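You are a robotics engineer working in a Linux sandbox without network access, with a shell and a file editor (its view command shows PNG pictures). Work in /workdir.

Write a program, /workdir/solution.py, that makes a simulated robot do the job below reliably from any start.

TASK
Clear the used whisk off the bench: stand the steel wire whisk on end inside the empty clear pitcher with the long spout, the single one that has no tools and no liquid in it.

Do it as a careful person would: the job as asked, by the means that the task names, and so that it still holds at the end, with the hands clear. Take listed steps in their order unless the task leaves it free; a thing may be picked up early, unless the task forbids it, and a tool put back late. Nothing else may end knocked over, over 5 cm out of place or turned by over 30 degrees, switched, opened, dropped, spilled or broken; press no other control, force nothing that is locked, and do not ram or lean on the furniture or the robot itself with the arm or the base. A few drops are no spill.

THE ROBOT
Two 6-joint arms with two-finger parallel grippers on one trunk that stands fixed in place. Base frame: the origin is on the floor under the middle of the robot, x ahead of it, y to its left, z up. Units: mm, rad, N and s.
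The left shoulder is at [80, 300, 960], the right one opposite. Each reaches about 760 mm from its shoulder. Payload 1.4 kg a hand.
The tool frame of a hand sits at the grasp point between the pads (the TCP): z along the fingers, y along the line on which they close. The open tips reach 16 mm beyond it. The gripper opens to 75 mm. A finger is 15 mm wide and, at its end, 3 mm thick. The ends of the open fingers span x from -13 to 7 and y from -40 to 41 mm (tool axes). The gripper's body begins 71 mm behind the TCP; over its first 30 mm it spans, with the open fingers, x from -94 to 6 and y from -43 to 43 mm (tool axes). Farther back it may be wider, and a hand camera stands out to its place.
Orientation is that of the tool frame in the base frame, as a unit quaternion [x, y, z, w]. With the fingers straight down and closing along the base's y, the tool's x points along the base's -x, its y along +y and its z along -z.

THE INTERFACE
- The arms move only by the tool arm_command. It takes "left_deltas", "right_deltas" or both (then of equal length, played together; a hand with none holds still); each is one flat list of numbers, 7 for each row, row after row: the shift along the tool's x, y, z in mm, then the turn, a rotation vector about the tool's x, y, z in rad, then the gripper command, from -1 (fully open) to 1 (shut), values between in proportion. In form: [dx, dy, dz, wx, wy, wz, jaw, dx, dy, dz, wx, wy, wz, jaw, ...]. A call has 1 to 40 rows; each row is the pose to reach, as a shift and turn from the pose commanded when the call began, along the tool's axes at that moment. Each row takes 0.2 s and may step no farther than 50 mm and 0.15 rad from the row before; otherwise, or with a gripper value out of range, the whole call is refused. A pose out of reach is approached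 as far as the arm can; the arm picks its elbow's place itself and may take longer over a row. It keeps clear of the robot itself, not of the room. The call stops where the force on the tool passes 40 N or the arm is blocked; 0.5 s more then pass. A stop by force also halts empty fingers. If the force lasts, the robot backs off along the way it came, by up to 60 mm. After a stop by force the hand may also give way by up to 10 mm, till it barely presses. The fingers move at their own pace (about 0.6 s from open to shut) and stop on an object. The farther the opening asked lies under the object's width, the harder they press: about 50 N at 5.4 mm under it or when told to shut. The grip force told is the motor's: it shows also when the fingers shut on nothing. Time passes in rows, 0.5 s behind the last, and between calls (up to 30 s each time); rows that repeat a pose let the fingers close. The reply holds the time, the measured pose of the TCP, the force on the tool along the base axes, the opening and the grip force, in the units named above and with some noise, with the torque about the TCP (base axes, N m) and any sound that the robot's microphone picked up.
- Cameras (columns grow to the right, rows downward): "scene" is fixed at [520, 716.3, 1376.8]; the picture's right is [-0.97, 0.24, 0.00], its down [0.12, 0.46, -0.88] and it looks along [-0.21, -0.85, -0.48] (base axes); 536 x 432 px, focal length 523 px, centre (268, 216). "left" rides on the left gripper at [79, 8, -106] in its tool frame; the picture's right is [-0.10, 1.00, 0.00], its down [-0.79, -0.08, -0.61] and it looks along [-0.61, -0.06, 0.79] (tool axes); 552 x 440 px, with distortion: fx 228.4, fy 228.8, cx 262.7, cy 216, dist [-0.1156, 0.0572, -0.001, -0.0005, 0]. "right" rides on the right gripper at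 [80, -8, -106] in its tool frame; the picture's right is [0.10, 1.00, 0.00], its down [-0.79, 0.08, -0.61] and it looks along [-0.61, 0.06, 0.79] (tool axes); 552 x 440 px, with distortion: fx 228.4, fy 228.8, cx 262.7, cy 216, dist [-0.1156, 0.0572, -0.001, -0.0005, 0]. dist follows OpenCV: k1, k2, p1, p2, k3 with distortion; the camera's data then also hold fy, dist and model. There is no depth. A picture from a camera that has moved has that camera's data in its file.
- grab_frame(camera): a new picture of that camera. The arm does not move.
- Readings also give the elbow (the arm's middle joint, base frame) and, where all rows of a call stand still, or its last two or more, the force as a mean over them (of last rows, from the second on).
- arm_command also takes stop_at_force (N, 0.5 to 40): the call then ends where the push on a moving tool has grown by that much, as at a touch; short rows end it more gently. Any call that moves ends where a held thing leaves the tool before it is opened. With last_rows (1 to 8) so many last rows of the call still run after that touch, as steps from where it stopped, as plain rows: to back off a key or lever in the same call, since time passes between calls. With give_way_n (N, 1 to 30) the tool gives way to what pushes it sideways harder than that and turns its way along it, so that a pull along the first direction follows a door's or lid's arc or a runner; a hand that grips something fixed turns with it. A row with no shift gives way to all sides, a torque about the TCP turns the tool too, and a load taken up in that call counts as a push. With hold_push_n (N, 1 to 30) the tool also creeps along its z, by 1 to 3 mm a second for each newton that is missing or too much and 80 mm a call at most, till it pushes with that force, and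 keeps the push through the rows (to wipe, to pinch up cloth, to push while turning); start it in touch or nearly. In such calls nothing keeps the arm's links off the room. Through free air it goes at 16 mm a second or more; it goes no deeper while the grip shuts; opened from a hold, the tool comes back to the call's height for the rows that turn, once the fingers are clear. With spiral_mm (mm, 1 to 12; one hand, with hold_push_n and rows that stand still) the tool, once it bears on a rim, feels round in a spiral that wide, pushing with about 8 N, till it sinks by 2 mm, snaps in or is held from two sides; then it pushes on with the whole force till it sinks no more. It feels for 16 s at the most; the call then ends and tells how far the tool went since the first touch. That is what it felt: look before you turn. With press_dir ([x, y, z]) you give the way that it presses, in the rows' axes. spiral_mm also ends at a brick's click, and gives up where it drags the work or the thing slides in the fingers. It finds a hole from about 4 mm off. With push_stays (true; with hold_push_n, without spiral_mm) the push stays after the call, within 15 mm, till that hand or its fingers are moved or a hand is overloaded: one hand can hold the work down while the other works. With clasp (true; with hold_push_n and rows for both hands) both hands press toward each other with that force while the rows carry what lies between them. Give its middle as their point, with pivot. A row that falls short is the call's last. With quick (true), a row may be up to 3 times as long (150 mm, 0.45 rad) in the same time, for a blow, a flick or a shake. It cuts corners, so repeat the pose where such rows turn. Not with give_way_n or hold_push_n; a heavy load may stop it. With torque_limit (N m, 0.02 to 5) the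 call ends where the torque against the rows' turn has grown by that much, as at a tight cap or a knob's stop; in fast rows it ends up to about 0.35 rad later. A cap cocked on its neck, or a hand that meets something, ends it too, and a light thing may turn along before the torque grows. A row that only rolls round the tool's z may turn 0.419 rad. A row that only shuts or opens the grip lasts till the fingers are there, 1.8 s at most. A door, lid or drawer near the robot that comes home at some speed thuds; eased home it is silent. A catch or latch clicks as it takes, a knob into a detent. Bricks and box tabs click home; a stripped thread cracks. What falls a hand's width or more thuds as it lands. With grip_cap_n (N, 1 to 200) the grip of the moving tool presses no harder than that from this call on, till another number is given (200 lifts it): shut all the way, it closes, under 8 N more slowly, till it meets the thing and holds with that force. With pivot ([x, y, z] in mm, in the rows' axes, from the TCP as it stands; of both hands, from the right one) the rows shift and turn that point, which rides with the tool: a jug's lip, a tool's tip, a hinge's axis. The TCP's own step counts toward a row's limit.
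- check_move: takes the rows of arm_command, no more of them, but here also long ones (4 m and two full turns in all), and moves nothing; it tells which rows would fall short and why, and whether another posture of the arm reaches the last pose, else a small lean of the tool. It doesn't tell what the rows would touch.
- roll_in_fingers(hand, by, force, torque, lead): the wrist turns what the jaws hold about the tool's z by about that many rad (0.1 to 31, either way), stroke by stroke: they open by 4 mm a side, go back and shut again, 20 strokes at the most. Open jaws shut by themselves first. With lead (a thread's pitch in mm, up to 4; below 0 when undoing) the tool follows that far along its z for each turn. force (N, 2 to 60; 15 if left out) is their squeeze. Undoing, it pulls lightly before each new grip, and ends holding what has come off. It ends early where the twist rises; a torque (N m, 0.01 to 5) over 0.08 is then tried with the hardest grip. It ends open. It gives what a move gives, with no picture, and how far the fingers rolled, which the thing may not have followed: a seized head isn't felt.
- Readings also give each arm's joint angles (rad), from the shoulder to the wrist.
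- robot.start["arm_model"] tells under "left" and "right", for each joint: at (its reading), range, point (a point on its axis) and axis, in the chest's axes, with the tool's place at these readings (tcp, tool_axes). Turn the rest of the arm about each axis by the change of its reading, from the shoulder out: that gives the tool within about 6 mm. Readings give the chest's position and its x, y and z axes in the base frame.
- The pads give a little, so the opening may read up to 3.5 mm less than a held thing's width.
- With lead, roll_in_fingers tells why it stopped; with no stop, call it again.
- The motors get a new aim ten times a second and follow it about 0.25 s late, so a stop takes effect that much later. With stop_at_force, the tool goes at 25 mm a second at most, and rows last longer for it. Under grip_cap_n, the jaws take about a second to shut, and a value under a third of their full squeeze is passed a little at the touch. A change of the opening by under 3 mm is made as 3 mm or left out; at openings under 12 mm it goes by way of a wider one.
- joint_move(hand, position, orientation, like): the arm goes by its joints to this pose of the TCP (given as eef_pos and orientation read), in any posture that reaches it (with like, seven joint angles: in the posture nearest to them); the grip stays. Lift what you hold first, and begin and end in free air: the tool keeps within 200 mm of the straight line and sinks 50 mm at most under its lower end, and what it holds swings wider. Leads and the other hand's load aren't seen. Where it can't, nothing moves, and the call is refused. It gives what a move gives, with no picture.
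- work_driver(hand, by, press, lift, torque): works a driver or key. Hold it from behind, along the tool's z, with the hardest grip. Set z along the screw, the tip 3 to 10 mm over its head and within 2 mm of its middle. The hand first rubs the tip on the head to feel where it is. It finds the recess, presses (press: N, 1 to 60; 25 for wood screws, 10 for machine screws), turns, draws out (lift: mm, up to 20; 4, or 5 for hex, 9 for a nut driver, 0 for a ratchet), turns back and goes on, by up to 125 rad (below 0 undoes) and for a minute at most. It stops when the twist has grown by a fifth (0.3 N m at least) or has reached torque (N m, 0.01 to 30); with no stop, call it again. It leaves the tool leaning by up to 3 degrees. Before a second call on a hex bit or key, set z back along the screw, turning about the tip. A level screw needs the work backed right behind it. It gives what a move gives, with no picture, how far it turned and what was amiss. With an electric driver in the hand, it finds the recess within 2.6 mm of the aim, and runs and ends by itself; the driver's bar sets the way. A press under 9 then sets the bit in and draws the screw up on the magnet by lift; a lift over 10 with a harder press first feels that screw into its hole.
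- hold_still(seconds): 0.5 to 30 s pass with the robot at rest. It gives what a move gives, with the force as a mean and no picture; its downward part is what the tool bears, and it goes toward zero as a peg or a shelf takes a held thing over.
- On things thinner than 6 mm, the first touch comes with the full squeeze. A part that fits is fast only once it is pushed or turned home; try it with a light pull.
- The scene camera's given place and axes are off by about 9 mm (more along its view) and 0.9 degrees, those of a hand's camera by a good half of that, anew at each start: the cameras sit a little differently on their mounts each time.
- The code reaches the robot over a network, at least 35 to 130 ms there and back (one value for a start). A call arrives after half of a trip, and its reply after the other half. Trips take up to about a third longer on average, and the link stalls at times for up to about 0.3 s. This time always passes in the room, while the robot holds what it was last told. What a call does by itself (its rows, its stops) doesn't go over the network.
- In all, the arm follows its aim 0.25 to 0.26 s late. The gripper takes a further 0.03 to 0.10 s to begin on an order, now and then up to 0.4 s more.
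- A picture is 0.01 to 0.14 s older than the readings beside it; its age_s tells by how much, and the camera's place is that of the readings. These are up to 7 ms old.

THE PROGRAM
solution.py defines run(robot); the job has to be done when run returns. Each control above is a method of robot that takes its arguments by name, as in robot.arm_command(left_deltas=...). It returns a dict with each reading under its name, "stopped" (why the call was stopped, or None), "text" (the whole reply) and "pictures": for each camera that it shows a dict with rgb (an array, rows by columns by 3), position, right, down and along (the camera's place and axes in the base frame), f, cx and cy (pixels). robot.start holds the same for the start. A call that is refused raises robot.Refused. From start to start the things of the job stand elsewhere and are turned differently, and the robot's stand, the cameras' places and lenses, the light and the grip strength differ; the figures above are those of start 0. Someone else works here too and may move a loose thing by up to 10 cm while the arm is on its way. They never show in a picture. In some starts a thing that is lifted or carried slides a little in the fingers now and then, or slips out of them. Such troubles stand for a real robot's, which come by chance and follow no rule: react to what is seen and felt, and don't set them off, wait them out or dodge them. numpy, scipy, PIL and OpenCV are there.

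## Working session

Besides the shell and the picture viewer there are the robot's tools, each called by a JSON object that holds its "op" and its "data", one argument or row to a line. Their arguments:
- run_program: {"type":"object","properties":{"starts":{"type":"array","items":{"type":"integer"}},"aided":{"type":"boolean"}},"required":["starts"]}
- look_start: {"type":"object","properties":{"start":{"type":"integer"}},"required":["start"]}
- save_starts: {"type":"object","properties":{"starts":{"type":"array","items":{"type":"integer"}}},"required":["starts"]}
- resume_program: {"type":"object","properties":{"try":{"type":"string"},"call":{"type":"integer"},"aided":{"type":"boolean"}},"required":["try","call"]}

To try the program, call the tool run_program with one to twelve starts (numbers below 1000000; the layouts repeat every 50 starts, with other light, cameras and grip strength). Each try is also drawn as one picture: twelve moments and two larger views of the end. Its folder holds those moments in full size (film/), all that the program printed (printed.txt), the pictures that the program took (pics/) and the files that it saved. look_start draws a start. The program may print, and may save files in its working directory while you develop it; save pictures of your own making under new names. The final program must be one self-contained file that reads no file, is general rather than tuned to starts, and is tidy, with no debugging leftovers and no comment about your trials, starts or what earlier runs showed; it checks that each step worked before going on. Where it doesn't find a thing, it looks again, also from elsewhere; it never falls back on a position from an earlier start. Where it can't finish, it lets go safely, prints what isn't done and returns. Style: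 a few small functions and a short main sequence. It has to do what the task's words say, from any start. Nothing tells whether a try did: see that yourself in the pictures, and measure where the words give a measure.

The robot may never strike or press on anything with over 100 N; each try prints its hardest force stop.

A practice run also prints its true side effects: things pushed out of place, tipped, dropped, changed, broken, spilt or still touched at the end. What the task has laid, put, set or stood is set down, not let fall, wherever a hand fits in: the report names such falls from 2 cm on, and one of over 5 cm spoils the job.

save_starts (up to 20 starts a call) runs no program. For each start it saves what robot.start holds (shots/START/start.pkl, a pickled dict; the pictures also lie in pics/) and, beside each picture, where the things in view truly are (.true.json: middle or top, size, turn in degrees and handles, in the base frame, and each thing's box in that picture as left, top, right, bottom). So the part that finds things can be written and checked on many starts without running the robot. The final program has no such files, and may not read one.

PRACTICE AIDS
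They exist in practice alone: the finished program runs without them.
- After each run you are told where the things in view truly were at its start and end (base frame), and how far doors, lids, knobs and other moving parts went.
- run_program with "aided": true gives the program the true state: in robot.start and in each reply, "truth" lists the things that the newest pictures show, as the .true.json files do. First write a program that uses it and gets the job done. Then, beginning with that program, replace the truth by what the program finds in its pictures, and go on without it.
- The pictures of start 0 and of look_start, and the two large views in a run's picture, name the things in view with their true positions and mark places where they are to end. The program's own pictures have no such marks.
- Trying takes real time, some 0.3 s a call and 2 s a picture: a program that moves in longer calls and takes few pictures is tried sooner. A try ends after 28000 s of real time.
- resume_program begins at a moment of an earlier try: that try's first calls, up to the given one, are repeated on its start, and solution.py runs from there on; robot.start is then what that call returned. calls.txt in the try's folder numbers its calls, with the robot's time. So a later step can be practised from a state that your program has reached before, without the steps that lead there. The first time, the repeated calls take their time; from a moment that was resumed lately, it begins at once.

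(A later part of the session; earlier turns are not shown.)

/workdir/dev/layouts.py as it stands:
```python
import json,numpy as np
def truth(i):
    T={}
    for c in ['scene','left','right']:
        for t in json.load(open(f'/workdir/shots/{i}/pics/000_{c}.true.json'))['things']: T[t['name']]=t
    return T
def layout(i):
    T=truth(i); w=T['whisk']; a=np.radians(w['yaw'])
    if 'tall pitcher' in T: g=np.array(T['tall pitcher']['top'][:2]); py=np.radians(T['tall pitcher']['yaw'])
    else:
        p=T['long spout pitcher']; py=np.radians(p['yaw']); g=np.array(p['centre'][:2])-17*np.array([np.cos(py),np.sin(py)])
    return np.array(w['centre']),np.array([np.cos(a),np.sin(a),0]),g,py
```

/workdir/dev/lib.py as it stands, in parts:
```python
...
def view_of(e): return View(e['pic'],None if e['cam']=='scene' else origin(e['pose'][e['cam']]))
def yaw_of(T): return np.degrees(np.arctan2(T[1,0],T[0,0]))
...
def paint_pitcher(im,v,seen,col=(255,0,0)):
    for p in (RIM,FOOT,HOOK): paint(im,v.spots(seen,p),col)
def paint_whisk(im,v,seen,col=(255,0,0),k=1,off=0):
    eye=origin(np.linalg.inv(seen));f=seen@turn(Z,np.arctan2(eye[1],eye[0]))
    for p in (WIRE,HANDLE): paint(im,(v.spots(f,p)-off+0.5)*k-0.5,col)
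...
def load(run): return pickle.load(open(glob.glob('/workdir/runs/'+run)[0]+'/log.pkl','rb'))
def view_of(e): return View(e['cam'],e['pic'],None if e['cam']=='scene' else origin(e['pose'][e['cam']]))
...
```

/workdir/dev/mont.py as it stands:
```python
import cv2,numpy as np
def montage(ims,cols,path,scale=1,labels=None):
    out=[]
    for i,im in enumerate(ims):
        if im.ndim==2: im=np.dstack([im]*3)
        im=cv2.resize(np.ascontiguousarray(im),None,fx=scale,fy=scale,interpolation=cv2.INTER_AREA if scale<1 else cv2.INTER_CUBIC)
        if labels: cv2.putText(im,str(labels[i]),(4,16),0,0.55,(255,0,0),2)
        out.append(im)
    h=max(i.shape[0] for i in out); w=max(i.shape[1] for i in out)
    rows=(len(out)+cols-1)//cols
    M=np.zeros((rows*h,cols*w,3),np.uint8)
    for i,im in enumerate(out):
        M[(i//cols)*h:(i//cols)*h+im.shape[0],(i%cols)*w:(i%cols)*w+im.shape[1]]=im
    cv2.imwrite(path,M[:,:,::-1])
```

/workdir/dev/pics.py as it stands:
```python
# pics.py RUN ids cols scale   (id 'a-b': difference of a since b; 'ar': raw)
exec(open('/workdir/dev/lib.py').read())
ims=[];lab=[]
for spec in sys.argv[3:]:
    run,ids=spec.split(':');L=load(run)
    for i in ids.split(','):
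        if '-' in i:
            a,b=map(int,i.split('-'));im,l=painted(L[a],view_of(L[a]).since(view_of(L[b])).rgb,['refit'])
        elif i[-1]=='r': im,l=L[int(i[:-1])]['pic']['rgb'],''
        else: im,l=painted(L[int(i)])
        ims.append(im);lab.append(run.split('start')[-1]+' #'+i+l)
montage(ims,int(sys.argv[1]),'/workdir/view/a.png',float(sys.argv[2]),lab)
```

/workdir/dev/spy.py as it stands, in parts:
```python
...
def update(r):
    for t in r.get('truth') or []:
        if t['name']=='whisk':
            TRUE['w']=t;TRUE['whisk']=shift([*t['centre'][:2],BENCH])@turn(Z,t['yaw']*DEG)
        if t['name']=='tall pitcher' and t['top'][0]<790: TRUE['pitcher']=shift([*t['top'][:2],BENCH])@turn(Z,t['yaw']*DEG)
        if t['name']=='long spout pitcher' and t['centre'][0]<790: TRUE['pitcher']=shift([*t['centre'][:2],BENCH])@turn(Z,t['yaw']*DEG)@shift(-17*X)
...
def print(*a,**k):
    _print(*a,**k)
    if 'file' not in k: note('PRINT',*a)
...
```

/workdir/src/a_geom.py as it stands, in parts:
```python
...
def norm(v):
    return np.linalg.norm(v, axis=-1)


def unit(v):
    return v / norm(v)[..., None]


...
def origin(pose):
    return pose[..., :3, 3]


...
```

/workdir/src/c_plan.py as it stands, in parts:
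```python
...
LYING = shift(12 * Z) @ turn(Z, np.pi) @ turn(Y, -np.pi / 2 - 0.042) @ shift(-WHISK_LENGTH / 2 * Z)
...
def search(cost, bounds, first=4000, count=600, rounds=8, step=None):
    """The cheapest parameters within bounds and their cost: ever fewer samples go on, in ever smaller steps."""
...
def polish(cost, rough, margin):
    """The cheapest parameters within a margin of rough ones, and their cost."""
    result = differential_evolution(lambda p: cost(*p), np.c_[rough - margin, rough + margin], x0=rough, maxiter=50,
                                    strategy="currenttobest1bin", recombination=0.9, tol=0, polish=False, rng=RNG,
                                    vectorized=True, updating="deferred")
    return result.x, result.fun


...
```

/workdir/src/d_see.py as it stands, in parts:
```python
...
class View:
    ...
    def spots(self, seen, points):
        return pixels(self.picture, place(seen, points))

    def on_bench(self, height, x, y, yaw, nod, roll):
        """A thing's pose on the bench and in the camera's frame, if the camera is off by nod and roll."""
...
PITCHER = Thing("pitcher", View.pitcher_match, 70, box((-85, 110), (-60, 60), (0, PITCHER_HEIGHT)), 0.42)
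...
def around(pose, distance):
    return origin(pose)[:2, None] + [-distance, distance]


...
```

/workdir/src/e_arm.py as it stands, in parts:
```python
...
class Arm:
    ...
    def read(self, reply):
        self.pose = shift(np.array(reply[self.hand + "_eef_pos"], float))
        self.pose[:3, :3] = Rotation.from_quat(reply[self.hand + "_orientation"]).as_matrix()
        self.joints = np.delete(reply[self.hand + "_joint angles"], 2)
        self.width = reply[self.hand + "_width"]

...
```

{"op": "run_program", "data": {
  "starts": [20,21,22,23,25,26,27,28,29,30],
  "aided": true
}}

```text
start 20: the program ran to its end; ended at 128 s after 73 calls; force stops 0; side effects: none; picture: runs/011_start20/film.png
truly, at the start (base frame, mm): whisk middle [522.0, 29.0, 912.0], turned -86.0 degrees; tall pitcher top [710.0, -100.0, 904.0], turned 0.0 degrees; long spout pitcher middle [727.0, -100.0, 974.0], turned 0.0 degrees
truly, at the end (base frame, mm): whisk middle [666.0, -106.0, 1013.0], turned -176.0 degrees; tall pitcher top [710.0, -100.0, 904.0], turned 0.0 degrees
truly, parts that move: scoop release wire turns from 0 (shut) to 2 (open) degrees: -0 at the start, -0 to -0 on the way, -0 at the end
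The whisk stands in the pitcher.

start 21: the program ran to its end; ended at 127 s after 83 calls; force stops 0; side effects: none; picture: runs/011_start21/film.png
truly, at the start (base frame, mm): whisk middle [456.0, 230.0, 912.0], turned 56.0 degrees; tall pitcher top [543.0, -259.0, 904.0], turned 105.0 degrees; long spout pitcher middle [539.0, -243.0, 974.0], turned 105.0 degrees
truly, at the end (base frame, mm): whisk middle [581.0, -290.0, 1017.0], turned -49.0 degrees; tall pitcher top [543.0, -259.0, 904.0], turned 105.0 degrees; long spout pitcher middle [539.0, -243.0, 974.0], turned 105.0 degrees
truly, parts that move: blender button slides from 0 (shut) to 2 (open) mm: -0 at the start, -0 to -0 on the way, -0 at the end; thermometer button slides from 0 (shut) to 2 (open) mm: -0 at the start, -0 to -0 on the way, -0 at the end
The whisk stands in the pitcher.

start 22: the program ran to its end; ended at 139 s after 85 calls; force stops 0; side effects: none; picture: runs/011_start22/film.png
truly, at the start (base frame, mm): whisk middle [563.0, 326.0, 912.0], turned 90.0 degrees; tall pitcher top [553.0, -48.0, 904.0], turned 78.0 degrees; colour cup middle [650.0, -460.0, 939.0], turned -90.0 degrees; long spout pitcher middle [556.0, -31.0, 974.0], turned 78.0 degrees; black spatula middle [709.0, 197.0, 905.0], turned 11.0 degrees
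truly, at the end (base frame, mm): whisk middle [538.0, -90.0, 1013.0], turned -126.0 degrees; tall pitcher top [553.0, -48.0, 904.0], turned 78.0 degrees; long spout pitcher middle [557.0, -31.0, 974.0], turned 78.0 degrees
truly, parts that move: blender button slides from 0 (shut) to 2 (open) mm: -0 at the start, -0 to -0 on the way, -0 at the end; scoop release wire turns from 0 (shut) to 2 (open) degrees: -0 at the start, -0 to -0 on the way, -0 at the end
The whisk stands in the pitcher.

start 23: the program ran to its end; ended at 141 s after 82 calls; force stops 0; side effects: none; picture: runs/011_start23/film.png
truly, at the start (base frame, mm): whisk middle [507.0, 145.0, 912.0], turned 117.0 degrees; tall pitcher top [560.0, -250.0, 904.0], turned 0.0 degrees; batter jug middle [465.0, 620.0, 980.0], turned -70.0 degrees; long spout pitcher middle [577.0, -250.0, 974.0], turned 0.0 degrees; infrared thermometer middle [710.0, 390.0, 916.0], turned -78.0 degrees
truly, at the end (base frame, mm): whisk middle [522.0, -259.0, 1011.0], turned -172.0 degrees; tall pitcher top [560.0, -250.0, 904.0], turned 0.0 degrees; long spout pitcher middle [577.0, -250.0, 974.0], turned 0.0 degrees; batter jug middle [465.0, 620.0, 980.0], turned -70.0 degrees
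The whisk stands in the pitcher.

start 25: the program ran to its end; ended at 142 s after 86 calls; force stops 0; side effects: none; picture: runs/011_start25/film.png
truly, at the start (base frame, mm): whisk middle [446.0, 294.0, 912.0], turned 179.0 degrees; tall pitcher top [560.0, -50.0, 904.0], turned 0.0 degrees; colour cup middle [650.0, -560.0, 939.0], turned -90.0 degrees; long spout pitcher middle [577.0, -50.0, 974.0], turned 0.0 degrees
truly, at the end (base frame, mm): whisk middle [522.0, -53.0, 1010.0], turned -160.0 degrees; tall pitcher top [560.0, -50.0, 904.0], turned 0.0 degrees; long spout pitcher middle [577.0, -50.0, 974.0], turned 0.0 degrees
truly, parts that move: blender button slides from 0 (shut) to 2 (open) mm: -0 at the start, -0 to -0 on the way, -0 at the end
The whisk stands in the pitcher.

start 26: the program ran to its end; ended at 167 s after 108 calls; force stops 0; side effects: none; picture: runs/011_start26/film.png
truly, at the start (base frame, mm): whisk middle [449.0, 410.0, 912.0], turned 114.0 degrees; tall pitcher top [459.0, 55.0, 904.0], turned 56.0 degrees; colour cup middle [650.0, -510.0, 939.0], turned -90.0 degrees; batter jug middle [465.0, 870.0, 980.0], turned -70.0 degrees
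truly, at the end (base frame, mm): whisk middle [430.0, 17.0, 1014.0], turned -129.0 degrees; tall pitcher top [459.0, 55.0, 904.0], turned 56.0 degrees; long spout pitcher middle [468.0, 69.0, 974.0], turned 56.0 degrees
truly, parts that move: blender button slides from 0 (shut) to 2 (open) mm: -0 at the start, -0 to -0 on the way, -0 at the end
The whisk stands in the pitcher.

start 27: the program ran to its end; ended at 370 s after 217 calls; force stops 0; side effects: none; picture: runs/011_start27/film.png
truly, at the start (base frame, mm): whisk middle [512.0, 255.0, 912.0], turned 114.0 degrees; tall pitcher top [521.0, -283.0, 904.0], turned -48.0 degrees; long spout pitcher middle [532.0, -296.0, 974.0], turned -48.0 degrees
truly, at the end (base frame, mm): whisk middle [478.0, -262.0, 1014.0], turned 165.0 degrees; tall pitcher top [521.0, -283.0, 904.0], turned -49.0 degrees; long spout pitcher middle [532.0, -296.0, 974.0], turned -49.0 degrees
truly, parts that move: blender button slides from 0 (shut) to 2 (open) mm: -0 at the start, -0 to -0 on the way, -0 at the end; scoop release wire turns from 0 (shut) to 2 (open) degrees: -0 at the start, -0 to -0 on the way, -0 at the end
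Setback: the whisk left the left hand
Setback: the other hand did not get hold of the whisk
Setback: the whisk left the left hand
Setback: the whisk left the left hand
The whisk stands in the pitcher.

start 28: the program ran to its end; ended at 127 s after 85 calls; force stops 0; side effects: none; picture: runs/011_start28/film.png
truly, at the start (base frame, mm): whisk middle [514.0, 224.0, 912.0], turned -59.0 degrees; tall pitcher top [566.0, -191.0, 904.0], turned -97.0 degrees; long spout pitcher middle [564.0, -208.0, 974.0], turned -97.0 degrees; colour cup middle [650.0, -560.0, 939.0], turned -90.0 degrees
truly, at the end (base frame, mm): whisk middle [557.0, -150.0, 1013.0], turned 155.0 degrees; tall pitcher top [583.0, -186.0, 904.0], turned -100.0 degrees; long spout pitcher middle [580.0, -203.0, 974.0], turned -100.0 degrees
truly, parts that move: blender button slides from 0 (shut) to 2 (open) mm: -0 at the start, -0 to -0 on the way, -0 at the end; scoop release wire turns from 0 (shut) to 2 (open) degrees: -0 at the start, -0 to -0 on the way, -0 at the end
The whisk stands in the pitcher.

start 29: the program ran to its end; ended at 130 s after 84 calls; force stops 0; side effects: none; picture: runs/011_start29/film.png
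truly, at the start (base frame, mm): whisk middle [520.0, 364.0, 912.0], turned 0.0 degrees; tall pitcher top [560.0, 0.0, 904.0], turned 0.0 degrees; colour cup middle [650.0, -510.0, 939.0], turned -90.0 degrees; batter jug middle [465.0, 870.0, 980.0], turned -70.0 degrees
truly, at the end (base frame, mm): whisk middle [515.0, -13.0, 1014.0], turned -163.0 degrees; tall pitcher top [560.0, 0.0, 904.0], turned 0.0 degrees; long spout pitcher middle [577.0, 0.0, 974.0], turned 0.0 degrees
truly, parts that move: blender button slides from 0 (shut) to 2 (open) mm: -0 at the start, -0 to -0 on the way, -0 at the end; thermometer button slides from 0 (shut) to 2 (open) mm: -0 at the start, -0 to -0 on the way, -0 at the end; scoop release wire turns from 0 (shut) to 2 (open) degrees: -0 at the start, -0 to -0 on the way, -0 at the end
The whisk stands in the pitcher.

start 30: the program ran to its end; ended at 118 s after 76 calls; force stops 0; side effects: none; picture: runs/011_start30/film.png
truly, at the start (base frame, mm): whisk middle [408.0, 90.0, 912.0], turned -90.0 degrees; tall pitcher top [522.0, 75.0, 904.0], turned 96.0 degrees; long spout pitcher middle [520.0, 92.0, 974.0], turned 96.0 degrees; colour cup middle [650.0, -560.0, 939.0], turned -90.0 degrees
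truly, at the end (base frame, mm): whisk middle [529.0, 30.0, 1013.0], turned -111.0 degrees; tall pitcher top [522.0, 75.0, 904.0], turned 96.0 degrees; long spout pitcher middle [520.0, 92.0, 974.0], turned 96.0 degrees
The whisk stands in the pitcher.
```

```bash
cd /workdir; cat > dev/brief.sh <<'E'
#!/bin/sh
grep -E "find|refit|PRINT|stopped|JOINT|move_out<pick_up|set_jaw<hand_over| stand_whisk|travel<line_up r" "$1"/trace.txt | sed -e 's/ [0-9.]*s$//' -e 's/; the commanded pose is now the measured one//' | cut -c1-175
E
chmod +x dev/brief.sh; dev/brief.sh runs/011_start27 | grep -v "find .*pitcher"; echo ---28; grep -E -A40 "travel<line_up r" runs/011_start28/trace.txt | grep -v touch_down | cut -c1-170 | head -28; echo ---26; dev/brief.sh runs/011_start26 | tail -32
```

```text
  find #0 scene whisk 0.57 err [-299.  -93.] -95
  find #1 left whisk 0.82 err [-4. 12.] 1
  find #2 right whisk 0.82 err [-21.  55.] -3
  find #4 left whisk 0.67 err [-3.  4.] -3
  find #5 left whisk 0.79 err [-3.  1.] -3
  refit aim_at_handle near_match [6] 0.72 [0.73] shift [-5. -1. -6.] tilt [-1.  0.]
56.1 move_out<pick_up l [492. 287. 986.] F [-1. -1. -2.] w 0.0 stopped in row 4 (left hand): the held thing left the tool ([505.0, 256.0, 912.0], 112.0) [-68.   1.   9.] [ 521
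PRINT Setback: the whisk left the left hand
  find #7 scene whisk 0.62 err [-1. -5.] -1
  find #8 left whisk 0.83 err [-8.  5.] 1
  find #9 right whisk 0.89 err [-26.  57.] -3
  find #11 left whisk 0.81 err [-4. -7.] -3
  find #12 left whisk 0.82 err [4. 5.] -2
  refit aim_at_handle near_match [13] 0.62 [0.64] shift [ -5.   3. -12.] tilt [-0.  2.]
103.3 move_out<pick_up l [486. 287. 987.] F [-8.  0. -4.] w 13.1  ([496.0, 256.0, 984.0], 109.0) [ 2. -1.  6.] [ 521. -283.]
  refit hand_over handle_match [15] 0.29 [0.36] shift [-16.  17.  -5.] tilt [-3.  3.]
120.3 set_jaw<hand_over r [ 534.  142. 1005.] F [-1. -1.  0.] w 0.0  ([541.0, 221.0, 1006.0], -89.0)  [ 521. -283.]
PRINT Setback: the other hand did not get hold of the whisk
  find #16 scene whisk 0.80 err [-2. 29.] 3
  find #17 left whisk 0.87 err [ 6. -7.] -6
  find #18 right whisk 0.75 err [23. -0.] -1
  find #20 left whisk 0.87 err [2. 1.] -3
  refit aim_at_handle near_match [21] 0.73 [0.73] shift [ 3.  2. -6.] tilt [2. 1.]
184.4 move_out<pick_up l [491.  98. 983.] F [-5.  4. -3.] w 14.7  ([516.0, 106.0, 932.0], -152.0) [-45.  -4.  17.] [ 521. -283.]
187.4 travel<hand_over l [493.  99. 982.] F [-6.  4. -3.] w 0.0 stopped in row 1 (left hand): the held thing left the tool ([514.0, 102.0, 912.0], -150.0) [-64.  -7.  23.] [ 5
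PRINT Setback: the whisk left the left hand
  find #23 scene whisk 0.81 err [-7.  9.] 3
  find #24 left whisk 0.89 err [ 6. -8.] -6
  find #25 right whisk 0.78 err [31.  1.] -1
  find #27 left whisk 0.93 err [-2.  3.] -4
  refit aim_at_handle near_match [28] 0.74 [0.75] shift [6. 2. 1.] tilt [ 2. -1.]
231.4 move_out<pick_up l [468.  84. 994.] F [-1.  1. -0.] w 0.0 stopped in row 4 (left hand): the held thing left the tool ([506.0, 102.0, 912.0], -151.0) [-78.   1.   2.] [ 5
PRINT Setback: the whisk left the left hand
  find #29 scene whisk 0.81 err [-4. 32.] 3
  find #30 left whisk 0.87 err [ 4. -5.] -6
  find #31 right whisk 0.77 err [26.  1.] -1
  find #33 left whisk 0.74 err [1. 2.] -5
  refit aim_at_handle near_match [34] 0.77 [0.78] shift [ 3.  1. -5.] tilt [ 2. -2.]
279.1 move_out<pick_up l [463.  88. 984.] F [-11.   7.  -6.] w 13.2  ([497.0, 103.0, 978.0], -152.0) [-1. -1.  2.] [ 521. -283.]
  refit hand_over handle_match [36] 0.59 [0.62] shift [-8. -6. -4.] tilt [ 0. -4.]
295.7 set_jaw<hand_over r [ 482.  170. 1051.] F [-5. -4. -0.] w 13.8  ([545.0, 204.0, 1020.0], -157.0)  [ 521. -283.]
314.2 travel<line_up r [ 446. -273. 1281.] F [ 4. -0.  4.] w 13.8  ([431.0, -275.0, 1209.0], 12.0) [-6. -2. 15.] [ 521. -283.]
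  refit sight_head head_match [40, 41] 1.27 [0.79 0.49] shift [-1.  3. 11.] tilt [0. 0.]
340.9 stand_whisk<stand_whisk r [ 495. -243. 1088.] F [-2.  0. -1.] w 13.8  ([498.0, -254.0, 1018.0], 143.0) [-3. -5.  8.] [ 521. -283.]
PRINT The whisk stands in the pitcher.
---28
74.5 travel<line_up r [ 482. -192. 1283.] F [5. 1. 7.] w 13.7  ([486.0, -187.0, 1174.0], -120.0) [  6.  -8. -21.] [ 566. -191.]
look #8 scene line_up [ 382. -896. 1312.]
78.2 travel<line_up l [ 420.   18. 1196.] F [-5.  2. -5.] w 54.8  ([486.0, -187.0, 1174.0], -120.0)  [ 566. -191.]
79.3 set_jaw<line_up l [ 420.   18. 1196.] F [-4.  2. -3.] w 54.8  ([486.0, -187.0, 1174.0], -120.0)  [ 566. -191.]
look #9 left line_up [ 322.   25. 1286.]
look #10 scene line_up [ 382. -896. 1312.]
80.9 go_exactly<line_up r [ 559. -174. 1282.] F [ -7.  -2. -10.] w 13.7  ([565.0, -171.0, 1172.0], -129.0) [  4.  -8. -22.] [ 566. -191.]
81.7 go_exactly<line_up r [ 563. -174. 1282.] F [-2.  1. -3.] w 13.7  ([569.0, -171.0, 1172.0], -128.0) [  4.  -8. -22.] [ 566. -191.]
look #11 left frames_of_pitcher<line_up [ 322.   25. 1286.]
look #12 scene frames_of_pitcher<line_up [ 382. -896. 1312.]
  find #11 left pitcher 0.53 err [  5. -18.] -6 0.6s
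  find #12 scene pitcher 0.86 err [-0. -3.] 0 0.6s
  refit sight_head head_match [11, 12] 1.55 [0.74 0.84] shift [ -1.   3. -20.] tilt [-5.  2.]
84.5 go_exactly<line_up r [ 558. -180. 1303.] F [-5. -0. -3.] w 13.7  ([562.0, -181.0, 1175.0], -132.0) [  0.  -7. -20.] [ 566. -191.]
85.4 go_exactly<line_up r [ 566. -181. 1285.] F [-1.  1. -2.] w 13.7  ([564.0, -184.0, 1176.0], -149.0) [ 1. -7. -1.] [ 566. -191.]
86.1 go_exactly<line_up r [ 567. -181. 1280.] F [2. 1. 0.] w 13.7  ([564.0, -184.0, 1166.0], -26.0) [ 1. -7. -6.] [ 566. -191.]
88.3 go_exactly<move_in<stand_whisk<stand_whisk r [ 582. -121. 1130.] F [ 1. -0.  4.] w 13.7  ([581.0, -149.0, 1022.0], 80.0) [ -1. -13.  -3.] [ 566. -191.]
89.0 go_exactly<move_in<stand_whisk<stand_whisk r [ 578. -123. 1139.] F [ 2.  0. -1.] w 13.7  ([576.0, -151.0, 1031.0], 77.0) [  0. -13.  -4.] [ 566. -191.]
89.8 go_exactly<move_in<stand_whisk<stand_whisk r [ 577. -127. 1156.] F [-2.  0. -3.] w 13.7  ([575.0, -152.0, 1047.0], 80.0) [  2. -12.  -4.] [ 566. -191.]
look #13 left frames_of_pitcher<stand_whisk<stand_whisk [ 322.   24. 1286.]
look #14 scene frames_of_pitcher<stand_whisk<stand_whisk [ 382. -896. 1312.]
  find #13 left pitcher 0.42 err [ 10. -13.] -5 0.6s
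  find #14 scene pitcher 0.77 err [-0. -2.] 3 0.6s
101.0 stand_whisk<stand_whisk r [ 583. -125. 1126.] F [-3. -3.  1.] w 13.7  ([593.0, -149.0, 1019.0], 111.0) [  0. -13.  -3.] [ 583. -186.]
104.1 set_jaw<let_go<stand_whisk<stand_whisk r [ 576. -127. 1105.] F [-1. -1.  1.] w 55.2  ([579.0, -139.0, 1015.0], 124.0)  [ 583. -186.]
105.5 move_out<let_go<stand_whisk<stand_whisk r [ 516. -141. 1141.] F [4. 0. 0.] w 55.2  ([557.0, -150.0, 1013.0], 155.0)  [ 583. -186.]
109.1 travel<park<park<whisk_stands r [ 298. -242. 1107.] F [-1. -1. -4.] w 55.2  ([557.0, -150.0, 1013.0], 155.0)  [ 583. -186.]
JOINT MOVE
---26
  find #4 left pitcher 0.48 err [46.  3.] -1
  find #0 scene whisk 0.69 err [-3. 12.] 5
  find #1 left whisk 0.60 err [  12. -200.] 24
  find #2 right whisk 0.78 err [ -5. -13.] 2
  find #5 left whisk 0.67 err [24. 26.] -4
  refit aim_at_handle near_match [6] 0.50 [0.58] shift [  3.  16. -19.] tilt [ 1. -5.]
  refit aim_at_handle near_match [7] 0.68 [0.69] shift [-6.  6. -6.] tilt [-1.  3.]
49.0 move_out<pick_up l [428. 442. 982.] F [-0. -2. -2.] w 13.3  ([442.0, 408.0, 980.0], 112.0) [3. 0. 0.] [458.  55.]
  find #8 scene pitcher 1.00 err [-0.  2.] 1
  refit hand_over handle_match [9] 0.15 [0.16] shift [-3.  5. -4.] tilt [ 2. -4.]
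  refit hand_over handle_match [10] 0.46 [0.59] shift [ 46. -21.  31.] tilt [10.  7.]
69.0 set_jaw<hand_over r [ 520.  203. 1242.] F [0. 0. 0.] w 11.2  ([541.0, 269.0, 1143.0], -114.0)  [458.  55.]
83.0 travel<line_up r [ 362.  -27. 1282.] F [-2. -1. -4.] w 11.2  ([355.0, -34.0, 1165.0], -127.0) [  6.  29. -26.] [458.  55.]
  find #14 left pitcher 0.35 err [45. -5.] 104
  find #15 scene pitcher 0.94 err [-0.  1.] 1
99.2 travel<line_up r [ 366.  -26. 1278.] F [2. 0. 4.] w 11.2  ([358.0, -36.0, 1162.0], -123.0) [  5.  29. -25.] [458.  55.]
  find #19 left pitcher 0.38 err [41. 14.] 130
  find #20 scene pitcher 0.95 err [-0.  1.] 1
  refit sight_head head_match [19] 0.75 [0.9] shift [ -2.  23. -39.] tilt [-6. -3.]
114.3 travel<line_up r [ 354.   -7. 1319.] F [3. 4. 6.] w 11.2  ([365.0, -12.0, 1199.0], -149.0) [ 7.  5. 10.] [458.  55.]
  find #24 left pitcher 0.37 err [-5.  1.] 3
  find #25 scene pitcher 0.96 err [-0.  1.] 1
  refit sight_head head_match [24] 0.90 [0.91] shift [ 1. -7. -5.] tilt [ 1. -3.]
  find #26 left pitcher 0.36 err [-3.  5.] 4
  find #27 scene pitcher 0.75 err [-1.  1.] 0
142.2 stand_whisk<stand_whisk r [ 428.   24. 1137.] F [-1. -1. -3.] w 11.2  ([435.0, 24.0, 1017.0], -129.0) [ 4. 13. 15.] [458.  55.]
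  find #28 left pitcher 0.36 err [-3.  6.] 4
  find #29 scene pitcher 0.83 err [-1.  0.] 1
  find #30 left pitcher 0.45 err [62.  3.] 98
  find #31 left pitcher 0.30 err [33. 50.] 133
  find #32 scene pitcher 0.82 err [-1. -0.] 1
PRINT The whisk stands in the pitcher.
```

```bash
cd /workdir; python dev/pics.py 4 0.72 011_start26:9,10,3,4,14,19,24,30 011_start27:15,15r,36,0; for s in 20 21 22 23 25 26 27 28 29 30; do echo "$s $(grep -E 'refit hand_over' runs/011_start$s/trace.txt | cut -d']' -f2- | tr '\n' '|') $(grep -m1 'travel<line_up r' runs/011_start$s/trace.txt | sed 's/.* w //; s/(.*)//')"; done
```

```text
20  0.55 [0.57] shift [-7. -2. -0.] tilt [-1. -5.]| 12.7   [  3.  -1. -12.] [ 710. -100.]
21  0.42 [0.45] shift [11.  5. -9.] tilt [-2.  3.]| 14.1   [-3. -3. 14.] [ 543. -259.]
22  0.41 [0.43] shift [-12.  -0.  -4.] tilt [-2. -3.]| 13.9   [-5. -7.  2.] [552. -48.]
23  0.61 [0.62] shift [ 8. -7.  1.] tilt [3. 0.]| 13.9   [ 2.  3. -5.] [ 560. -250.]
25  0.31 [0.32] shift [ 3.  4. -8.] tilt [3. 1.]| 13.6   [ -3. -14.   5.] [560. -50.]
26  0.15 [0.16] shift [-3.  5. -4.] tilt [ 2. -4.]| 0.46 [0.59] shift [ 46. -21.  31.] tilt [10.  7.]| 11.2   [  6.  29. -26.] [458.  55.]
27  0.29 [0.36] shift [-16.  17.  -5.] tilt [-3.  3.]| 0.59 [0.62] shift [-8. -6. -4.] tilt [ 0. -4.]| 13.8   [-6. -2. 15.] [ 521. -283.]
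28  0.67 [0.71] shift [10.  4.  1.] tilt [ 4. -4.]| 13.7   [  6.  -8. -21.] [ 566. -191.]
29  0.38 [0.41] shift [-16.   5.   3.] tilt [-0. -1.]| 14.2   [ 7. -8. -4.] [560.   0.]
30  0.62 [0.66] shift [ 2.  4. 16.] tilt [ 0. -4.]| 12.4   [-3.  3. -0.] [522.  75.]
```

View /workdir/view/a.png

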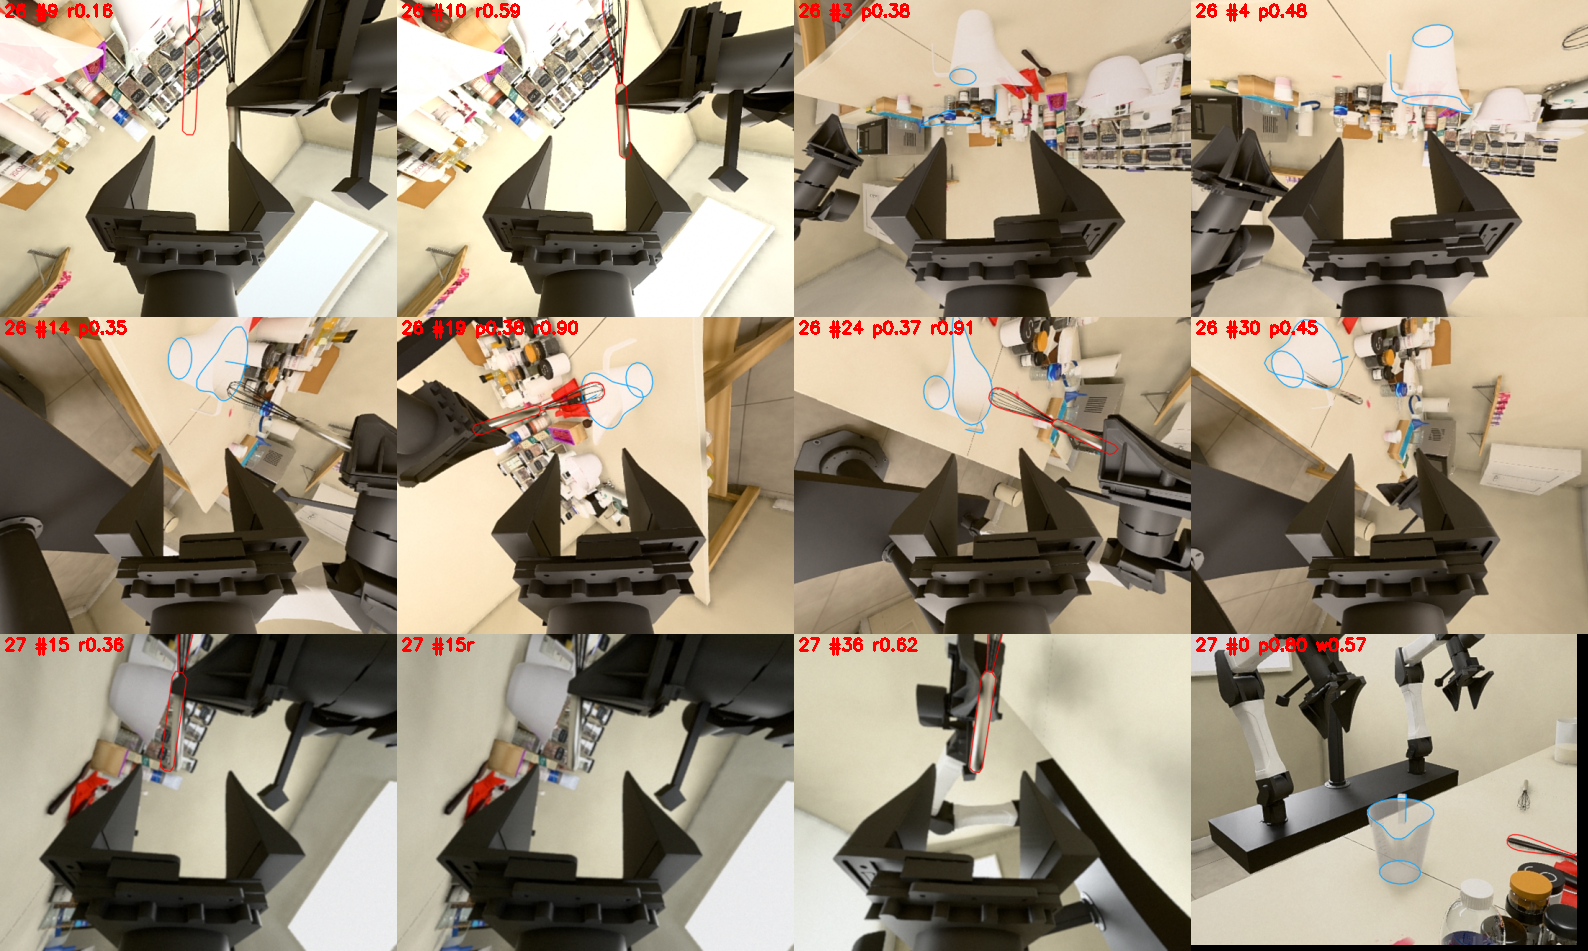

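```bash
cd /workdir; grep -v touch_down runs/011_start26/trace.txt | cut -c1-165 | sed -n '3,48p'; echo; grep -v touch_down runs/011_start27/trace.txt | cut -c1-165 | sed -n '/^103.3/,/^125/p' | head -16
```

```text
4.1 travel<park<park l [ 287.  251. 1135.] F [-0.  1. -1.] w 75.1  ([449.0, 410.0, 912.0], 114.0)  [458.  55.]
6.1 travel<park<park r [ 286. -252. 1138.] F [ 0. -2. -5.] w 75.1  ([449.0, 410.0, 912.0], 114.0)  [458.  55.]
look #0 scene attempt [  93.  255. 1986.]
look #1 left attempt [ 171.  292. 1185.]
look #2 right attempt [ 175. -289. 1186.]
  find #0 scene pitcher 1.01 err [-0.  3.] 1 1.8s
  find #1 left pitcher 0.37 err [534.  74.] -150 1.8s
  find #2 right pitcher 0.64 err [ 15. -12.] 0 1.8s
13.6 travel<look_near<locate l [ 270.  202. 1190.] F [-1.  3. -4.] w 75.1  ([449.0, 410.0, 912.0], 114.0)  [458.  55.]
14.8 set_jaw<look_near<locate l [ 270.  202. 1190.] F [ 0.  2. -2.] w 75.1  ([449.0, 410.0, 912.0], 114.0)  [458.  55.]
look #3 left look_near<locate [ 157.  271. 1208.]
  find #3 left pitcher 0.38 err [-25. -81.] -168 0.5s
17.4 travel<look_near<locate l [ 239.   36. 1120.] F [ 2.  2. -1.] w 75.1  ([449.0, 410.0, 912.0], 114.0)  [458.  55.]
18.6 set_jaw<look_near<locate l [ 238.   36. 1119.] F [-0.  1. -0.] w 75.1  ([449.0, 410.0, 912.0], 114.0)  [458.  55.]
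look #4 left look_near<locate [ 109.   68. 1114.]
  find #4 left pitcher 0.48 err [46.  3.] -1 0.7s
  find #0 scene whisk 0.69 err [-3. 12.] 5 1.7s
  find #1 left whisk 0.60 err [  12. -200.] 24 1.7s
  find #2 right whisk 0.78 err [ -5. -13.] 2 1.6s
27.5 travel<look_near<locate l [ 391.  361. 1100.] F [-3. -1. -3.] w 75.1  ([449.0, 410.0, 912.0], 114.0)  [458.  55.]
28.8 set_jaw<look_near<locate l [ 391.  362. 1100.] F [-2. -2. -2.] w 75.1  ([449.0, 410.0, 912.0], 114.0)  [458.  55.]
look #5 left look_near<locate [ 284.  296. 1142.]
  find #5 left whisk 0.67 err [24. 26.] -4 0.6s
34.0 travel<pick_up l [401. 456. 990.] F [ 1. -1.  1.] w 59.8  ([449.0, 410.0, 912.0], 114.0)  [458.  55.]
look #6 left aim_at_handle<pick_up [ 376.  536. 1094.]
  refit aim_at_handle near_match [6] 0.50 [0.58] shift [  3.  16. -19.] tilt [ 1. -5.]
35.4 go_exactly<aim_at_handle<pick_up l [420. 447. 988.] F [-4. -1. -2.] w 59.8  ([449.0, 410.0, 912.0], 114.0)  [458.  55.]
36.3 go_exactly<aim_at_handle<pick_up l [421. 445. 986.] F [-4. -0. -2.] w 59.8  ([449.0, 410.0, 912.0], 114.0)  [458.  55.]
look #7 left aim_at_handle<pick_up [ 392.  523. 1091.]
  refit aim_at_handle near_match [7] 0.68 [0.69] shift [-6.  6. -6.] tilt [-1.  3.]
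37.8 go_exactly<aim_at_handle<pick_up l [428. 444. 988.] F [0. 0. 1.] w 59.8  ([449.0, 410.0, 912.0], 114.0)  [458.  55.]
38.8 go_exactly<move_in<pick_up l [433. 444. 941.] F [2. 1. 3.] w 59.8  ([449.0, 410.0, 912.0], 114.0)  [458.  55.]
39.6 go_exactly<move_in<pick_up l [431. 440. 936.] F [4. 2. 2.] w 59.8  ([449.0, 410.0, 912.0], 114.0)  [458.  55.]
46.3 pick_up l [424. 438. 913.] F [ 1. -0.  7.] w 13.3  ([437.0, 405.0, 912.0], 113.0)  [458.  55.]
47.6 set_jaw<pick_up l [424. 438. 913.] F [ 2. -0.  6.] w 13.3  ([437.0, 405.0, 912.0], 113.0)  [458.  55.]
49.0 move_out<pick_up l [428. 442. 982.] F [-0. -2. -2.] w 13.3  ([442.0, 408.0, 980.0], 112.0) [3. 0. 0.] [458.  55.]
look #8 scene hand_over [  93.  255. 1986.]
  find #8 scene pitcher 1.00 err [-0.  2.] 1 0.5s
55.9 travel<hand_over l [ 535.  240. 1157.] F [5. 1. 1.] w 13.3  ([540.0, 269.0, 1142.0], -113.0) [10. -3.  5.] [458.  55.]
60.3 travel<hand_over r [ 474.  159. 1177.] F [-7. -8. -4.] w 72.1  ([540.0, 268.0, 1142.0], -113.0)  [458.  55.]
look #9 right hand_over [ 368.  153. 1112.]
  refit hand_over handle_match [9] 0.15 [0.16] shift [-3.  5. -4.] tilt [ 2. -4.]
63.2 travel<hand_over r [ 453.  151. 1175.] F [-3. -3. -2.] w 72.1  ([540.0, 268.0, 1142.0], -113.0)  [458.  55.]
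look #10 right hand_over [ 346.  144. 1108.]
  refit hand_over handle_match [10] 0.46 [0.59] shift [ 46. -21.  31.] tilt [10.  7.]
64.9 hand_over r [ 450.  179. 1234.] F [-4. -7. -5.] w 72.1  ([540.0, 268.0, 1142.0], -113.0)  [458.  55.]

103.3 move_out<pick_up l [486. 287. 987.] F [-8.  0. -4.] w 13.1  ([496.0, 256.0, 984.0], 109.0) [ 2. -1.  6.] [ 521. -283.]
look #14 scene hand_over [ 932. -729. 1312.]
  find #14 scene pitcher 0.81 err [-5.  4.] -1 0.6s
109.9 travel<hand_over l [ 537.  189. 1018.] F [4. 0. 0.] w 13.1  ([541.0, 220.0, 1005.0], -91.0) [ 2. -2.  5.] [ 521. -283.]
114.2 travel<hand_over r [ 479.  111. 1022.] F [-4. -6.  0.] w 72.0  ([540.0, 220.0, 1005.0], -90.0)  [ 521. -283.]
look #15 right hand_over [356. 132. 977.]
  refit hand_over handle_match [15] 0.29 [0.36] shift [-16.  17.  -5.] tilt [-3.  3.]
115.5 hand_over r [ 473.  112. 1002.] F [1. 0. 1.] w 72.0  ([540.0, 220.0, 1005.0], -90.0)  [ 521. -283.]
116.7 go_exactly<move_in<hand_over r [ 534.  138. 1011.] F [-5. -5.  2.] w 72.0  ([540.0, 220.0, 1005.0], -90.0)  [ 521. -283.]
117.4 go_exactly<move_in<hand_over r [ 536.  139. 1001.] F [-4. -4.  2.] w 72.0  ([540.0, 220.0, 1005.0], -90.0)  [ 521. -283.]
118.2 go_exactly<move_in<hand_over r [ 536.  139. 1001.] F [-2. -1. -0.] w 72.0  ([540.0, 220.0, 1005.0], -90.0)  [ 521. -283.]
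120.3 set_jaw<hand_over r [ 534.  142. 1005.] F [-1. -1.  0.] w 0.0  ([541.0, 221.0, 1006.0], -89.0)  [ 521. -283.]
PRINT Setback: the other hand did not get hold of the whisk
121.7 set_jaw<step_back r [ 536.  140. 1004.] F [-1. -1.  1.] w 55.4  ([541.0, 221.0, 1006.0], -89.0)  [ 521. -283.]
122.8 move_out<step_back r [474. 113. 990.] F [ 4.  4. -3.] w 55.4  ([541.0, 221.0, 1006.0], -89.0)  [ 521. -283.]
127.7 travel<park<park<lay_down<step_back r [ 290. -250. 1139.] F [-2.  0. -6.] w 55.4  ([540.0, 221.0, 1006.0], -89.0)  [ 521. -283.]
```

```bash
cd /workdir; cat >> dev/lib.py <<'E'
def entries(pat):
    for d in sorted(glob.glob('/workdir/runs/'+pat)):
        try: L=pickle.load(open(d+'/log.pkl','rb'))
        except FileNotFoundError: continue
        for i,e in enumerate(L):
            if 'fits' in e:
                e.update(start=int(d.split('start')[-1]),log=L,i=i);yield e
def near_truth(v,thing,T,k=3.5):
    yaw=np.arctan2(T[1,0],T[0,0])
    def cost(sharp,x,y,yaw,nod,roll):
        pose,seen=v.on_bench(thing.height,x,y,yaw,nod,roll)
        return 0.004*(nod**2+roll**2)/v.doubt**2-thing.match(v,seen,sharp)
    r,_=search(lambda *p:cost(False,*p),[*around(T,70),(yaw-.25,yaw+.25),(-k*v.doubt,k*v.doubt),(-k*v.doubt,k*v.doubt)],8000,1500,10,np.array([2,2,.1,v.doubt/3,v.doubt/3]))
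    f,c=polish(lambda *p:cost(True,*p),r,np.array([12,12,.15,v.doubt,v.doubt]))
    pose,seen=v.on_bench(thing.height,*f)
    return pose,seen,thing.match(v,seen[None],True)[0],f
E
cat > dev/t_p2.py <<'E'
exec(open('/workdir/dev/lib.py').read())
ims=[];lab=[];n=0;ok=[]
for e in entries(sys.argv[1]):
    f=[f for f in e['fits'] if f[0]=='pitcher']
    if not f or e['tag']=='attempt' and e['cam']!='scene' or 'stand_whisk' in e['tag']: continue
    T=e['true']['pitcher'];d=inv(T)@f[0][3];n+=1
    if norm(origin(d))<35 and abs(yaw_of(d))<15: ok.append((e['cam']=='scene',f[0][2],norm(origin(d))));continue
    v=view_of(e);pose,seen,m,p=near_truth(v,PITCHER,T);d2=inv(T)@pose;w=unit(v.eye-origin(T)-70*Z)
    print(e['start'],e['i'],e['cam'],e['tag'][:30],'elev %d'%np.degrees(np.arcsin(w[2])),'got %.2f'%f[0][2],origin(d)[:2].round(),round(yaw_of(d)),'| true %.2f'%m,origin(d2)[:2].round(),round(yaw_of(d2)),np.degrees(p[3:]).round(1))
    im=v.rgb.copy();paint_pitcher(im,v,seen);ims.append(im);lab.append('%d #%d'%(e['start'],e['i']))
ok=np.array(ok)
for s in(0,1): print(n,'scene' if s else 'hand',np.percentile(ok[ok[:,0]==s,1:],[0,5,25,50,95,100],axis=0).T)
montage(ims[:12],4,'view/a.png',0.7,lab)
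E
python dev/t_p2.py '011_*'
```

```text
26 3 left look_near<locate elev 32 got 0.38 [-25. -81.] -168 | true 0.60 [ 11. -22.] 3 [-11.8  -0.3]
26 4 left look_near<locate elev 22 got 0.48 [46.  3.] -1 | true 0.58 [47. -1.] 0 [-4.6 -7.8]
26 14 left frames_of_pitcher<line_up elev 36 got 0.35 [45. -5.] 104 | true 0.39 [ 45. -12.] 1 [-7.8 -4.4]
26 19 left frames_of_pitcher<line_up elev 43 got 0.38 [41. 14.] 130 | true 0.56 [58. -0.] 4 [-7.4 -7.6]
26 30 left look_near<whisk_stands elev 52 got 0.45 [62.  3.] 98 | true 0.43 [61.  1.] 0 [-4.  -3.7]
26 31 left look_near<whisk_stands elev 40 got 0.30 [33. 50.] 133 | true 0.60 [80. -8.] 4 [-10.6  -6.7]
115 hand [[ 0.36  0.4   0.52  0.61  0.76  0.87]
 [ 1.24  2.43  5.69  8.47 24.6  30.56]]
115 scene [[ 0.47  0.58  0.7   0.8   1.    1.02]
 [ 0.73  1.01  6.58  7.13 20.8  22.02]]
```

View /workdir/view/a.png

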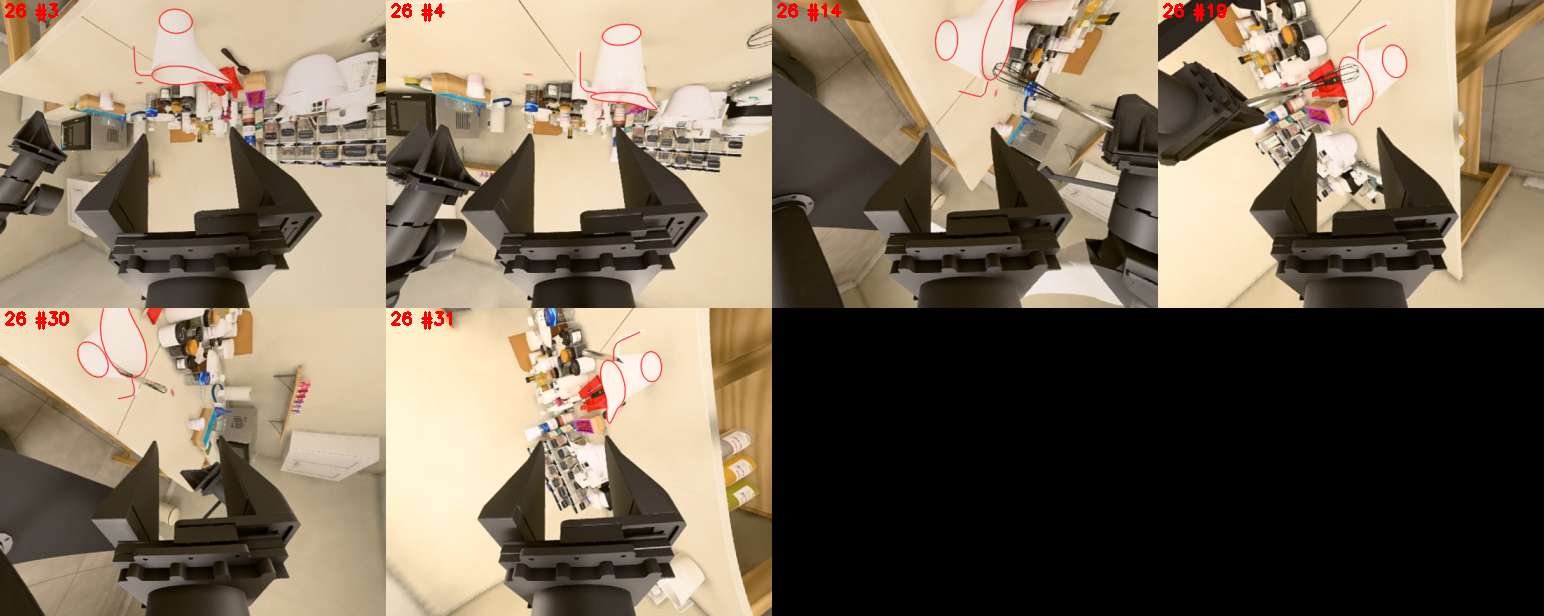

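```bash
cd /workdir; cat > dev/t_w2.py <<'E'
exec(open('/workdir/dev/lib.py').read())
bad=[];good=[]
for e in entries(sys.argv[1]):
    for f in e['fits']:
        if f[0]!='whisk': continue
        d=inv(e['true']['whisk'])@f[3];ok=norm(origin(d))<100 and abs(yaw_of(d))<15 and e['true']['w']['centre'][2]<930
        (good if ok else bad).append((f[2],e,f))
for k in('attempt','look_near'): print(k,np.sort([m for m,e,f in good if e['tag'].startswith(k)]),'\n bad',np.sort([m for m,e,f in bad if e['tag'].startswith(k)])[::-1][:20])
bad.sort(key=lambda b:-b[0]);ims=[];lab=[]
for m,e,f in bad[:18]:
    v=view_of(e);im=v.rgb.copy();paint_whisk(im,v,f[1]@LYING);u,w=v.spots(f[1],np.zeros((1,3)))[0]
    ims.append(cv2.warpAffine(im,np.array([[1,0,130-u],[0,1,110-w]]),(260,220)));lab.append('%d #%d %.2f x%d'%(e['start'],e['i'],m,f[3][0,3]))
montage(ims,6,'view/a.png',1,lab)
E
python dev/t_w2.py '01[01]_*'
```

```text
attempt [0.57 0.6  0.61 0.62 0.63 0.63 0.63 0.66 0.68 0.68 0.68 0.69 0.69 0.7  0.7  0.71 0.71 0.71 0.72 0.72 0.73 0.73 0.73 0.75 0.75 0.75 0.77 0.77 0.78 0.78 0.78 0.78 0.78
 0.79 0.8  0.8  0.8  0.8  0.81 0.81 0.82 0.82 0.82 0.83 0.83 0.87 0.87 0.89 0.89 0.89 0.9  0.91] 
 bad [0.6  0.57 0.57 0.57 0.56 0.53 0.51 0.5  0.5  0.49 0.49 0.49 0.48 0.48 0.48 0.47 0.47]
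look_near [0.57 0.6  0.65 0.67 0.67 0.67 0.67 0.68 0.68 0.69 0.69 0.71 0.73 0.74 0.76 0.77 0.79 0.81 0.81 0.82 0.87 0.93] 
 bad [0.65 0.63 0.62 0.62 0.59 0.59 0.58 0.56 0.55 0.54 0.54 0.53 0.53 0.52 0.52 0.51 0.51 0.51 0.5  0.5 ]
```

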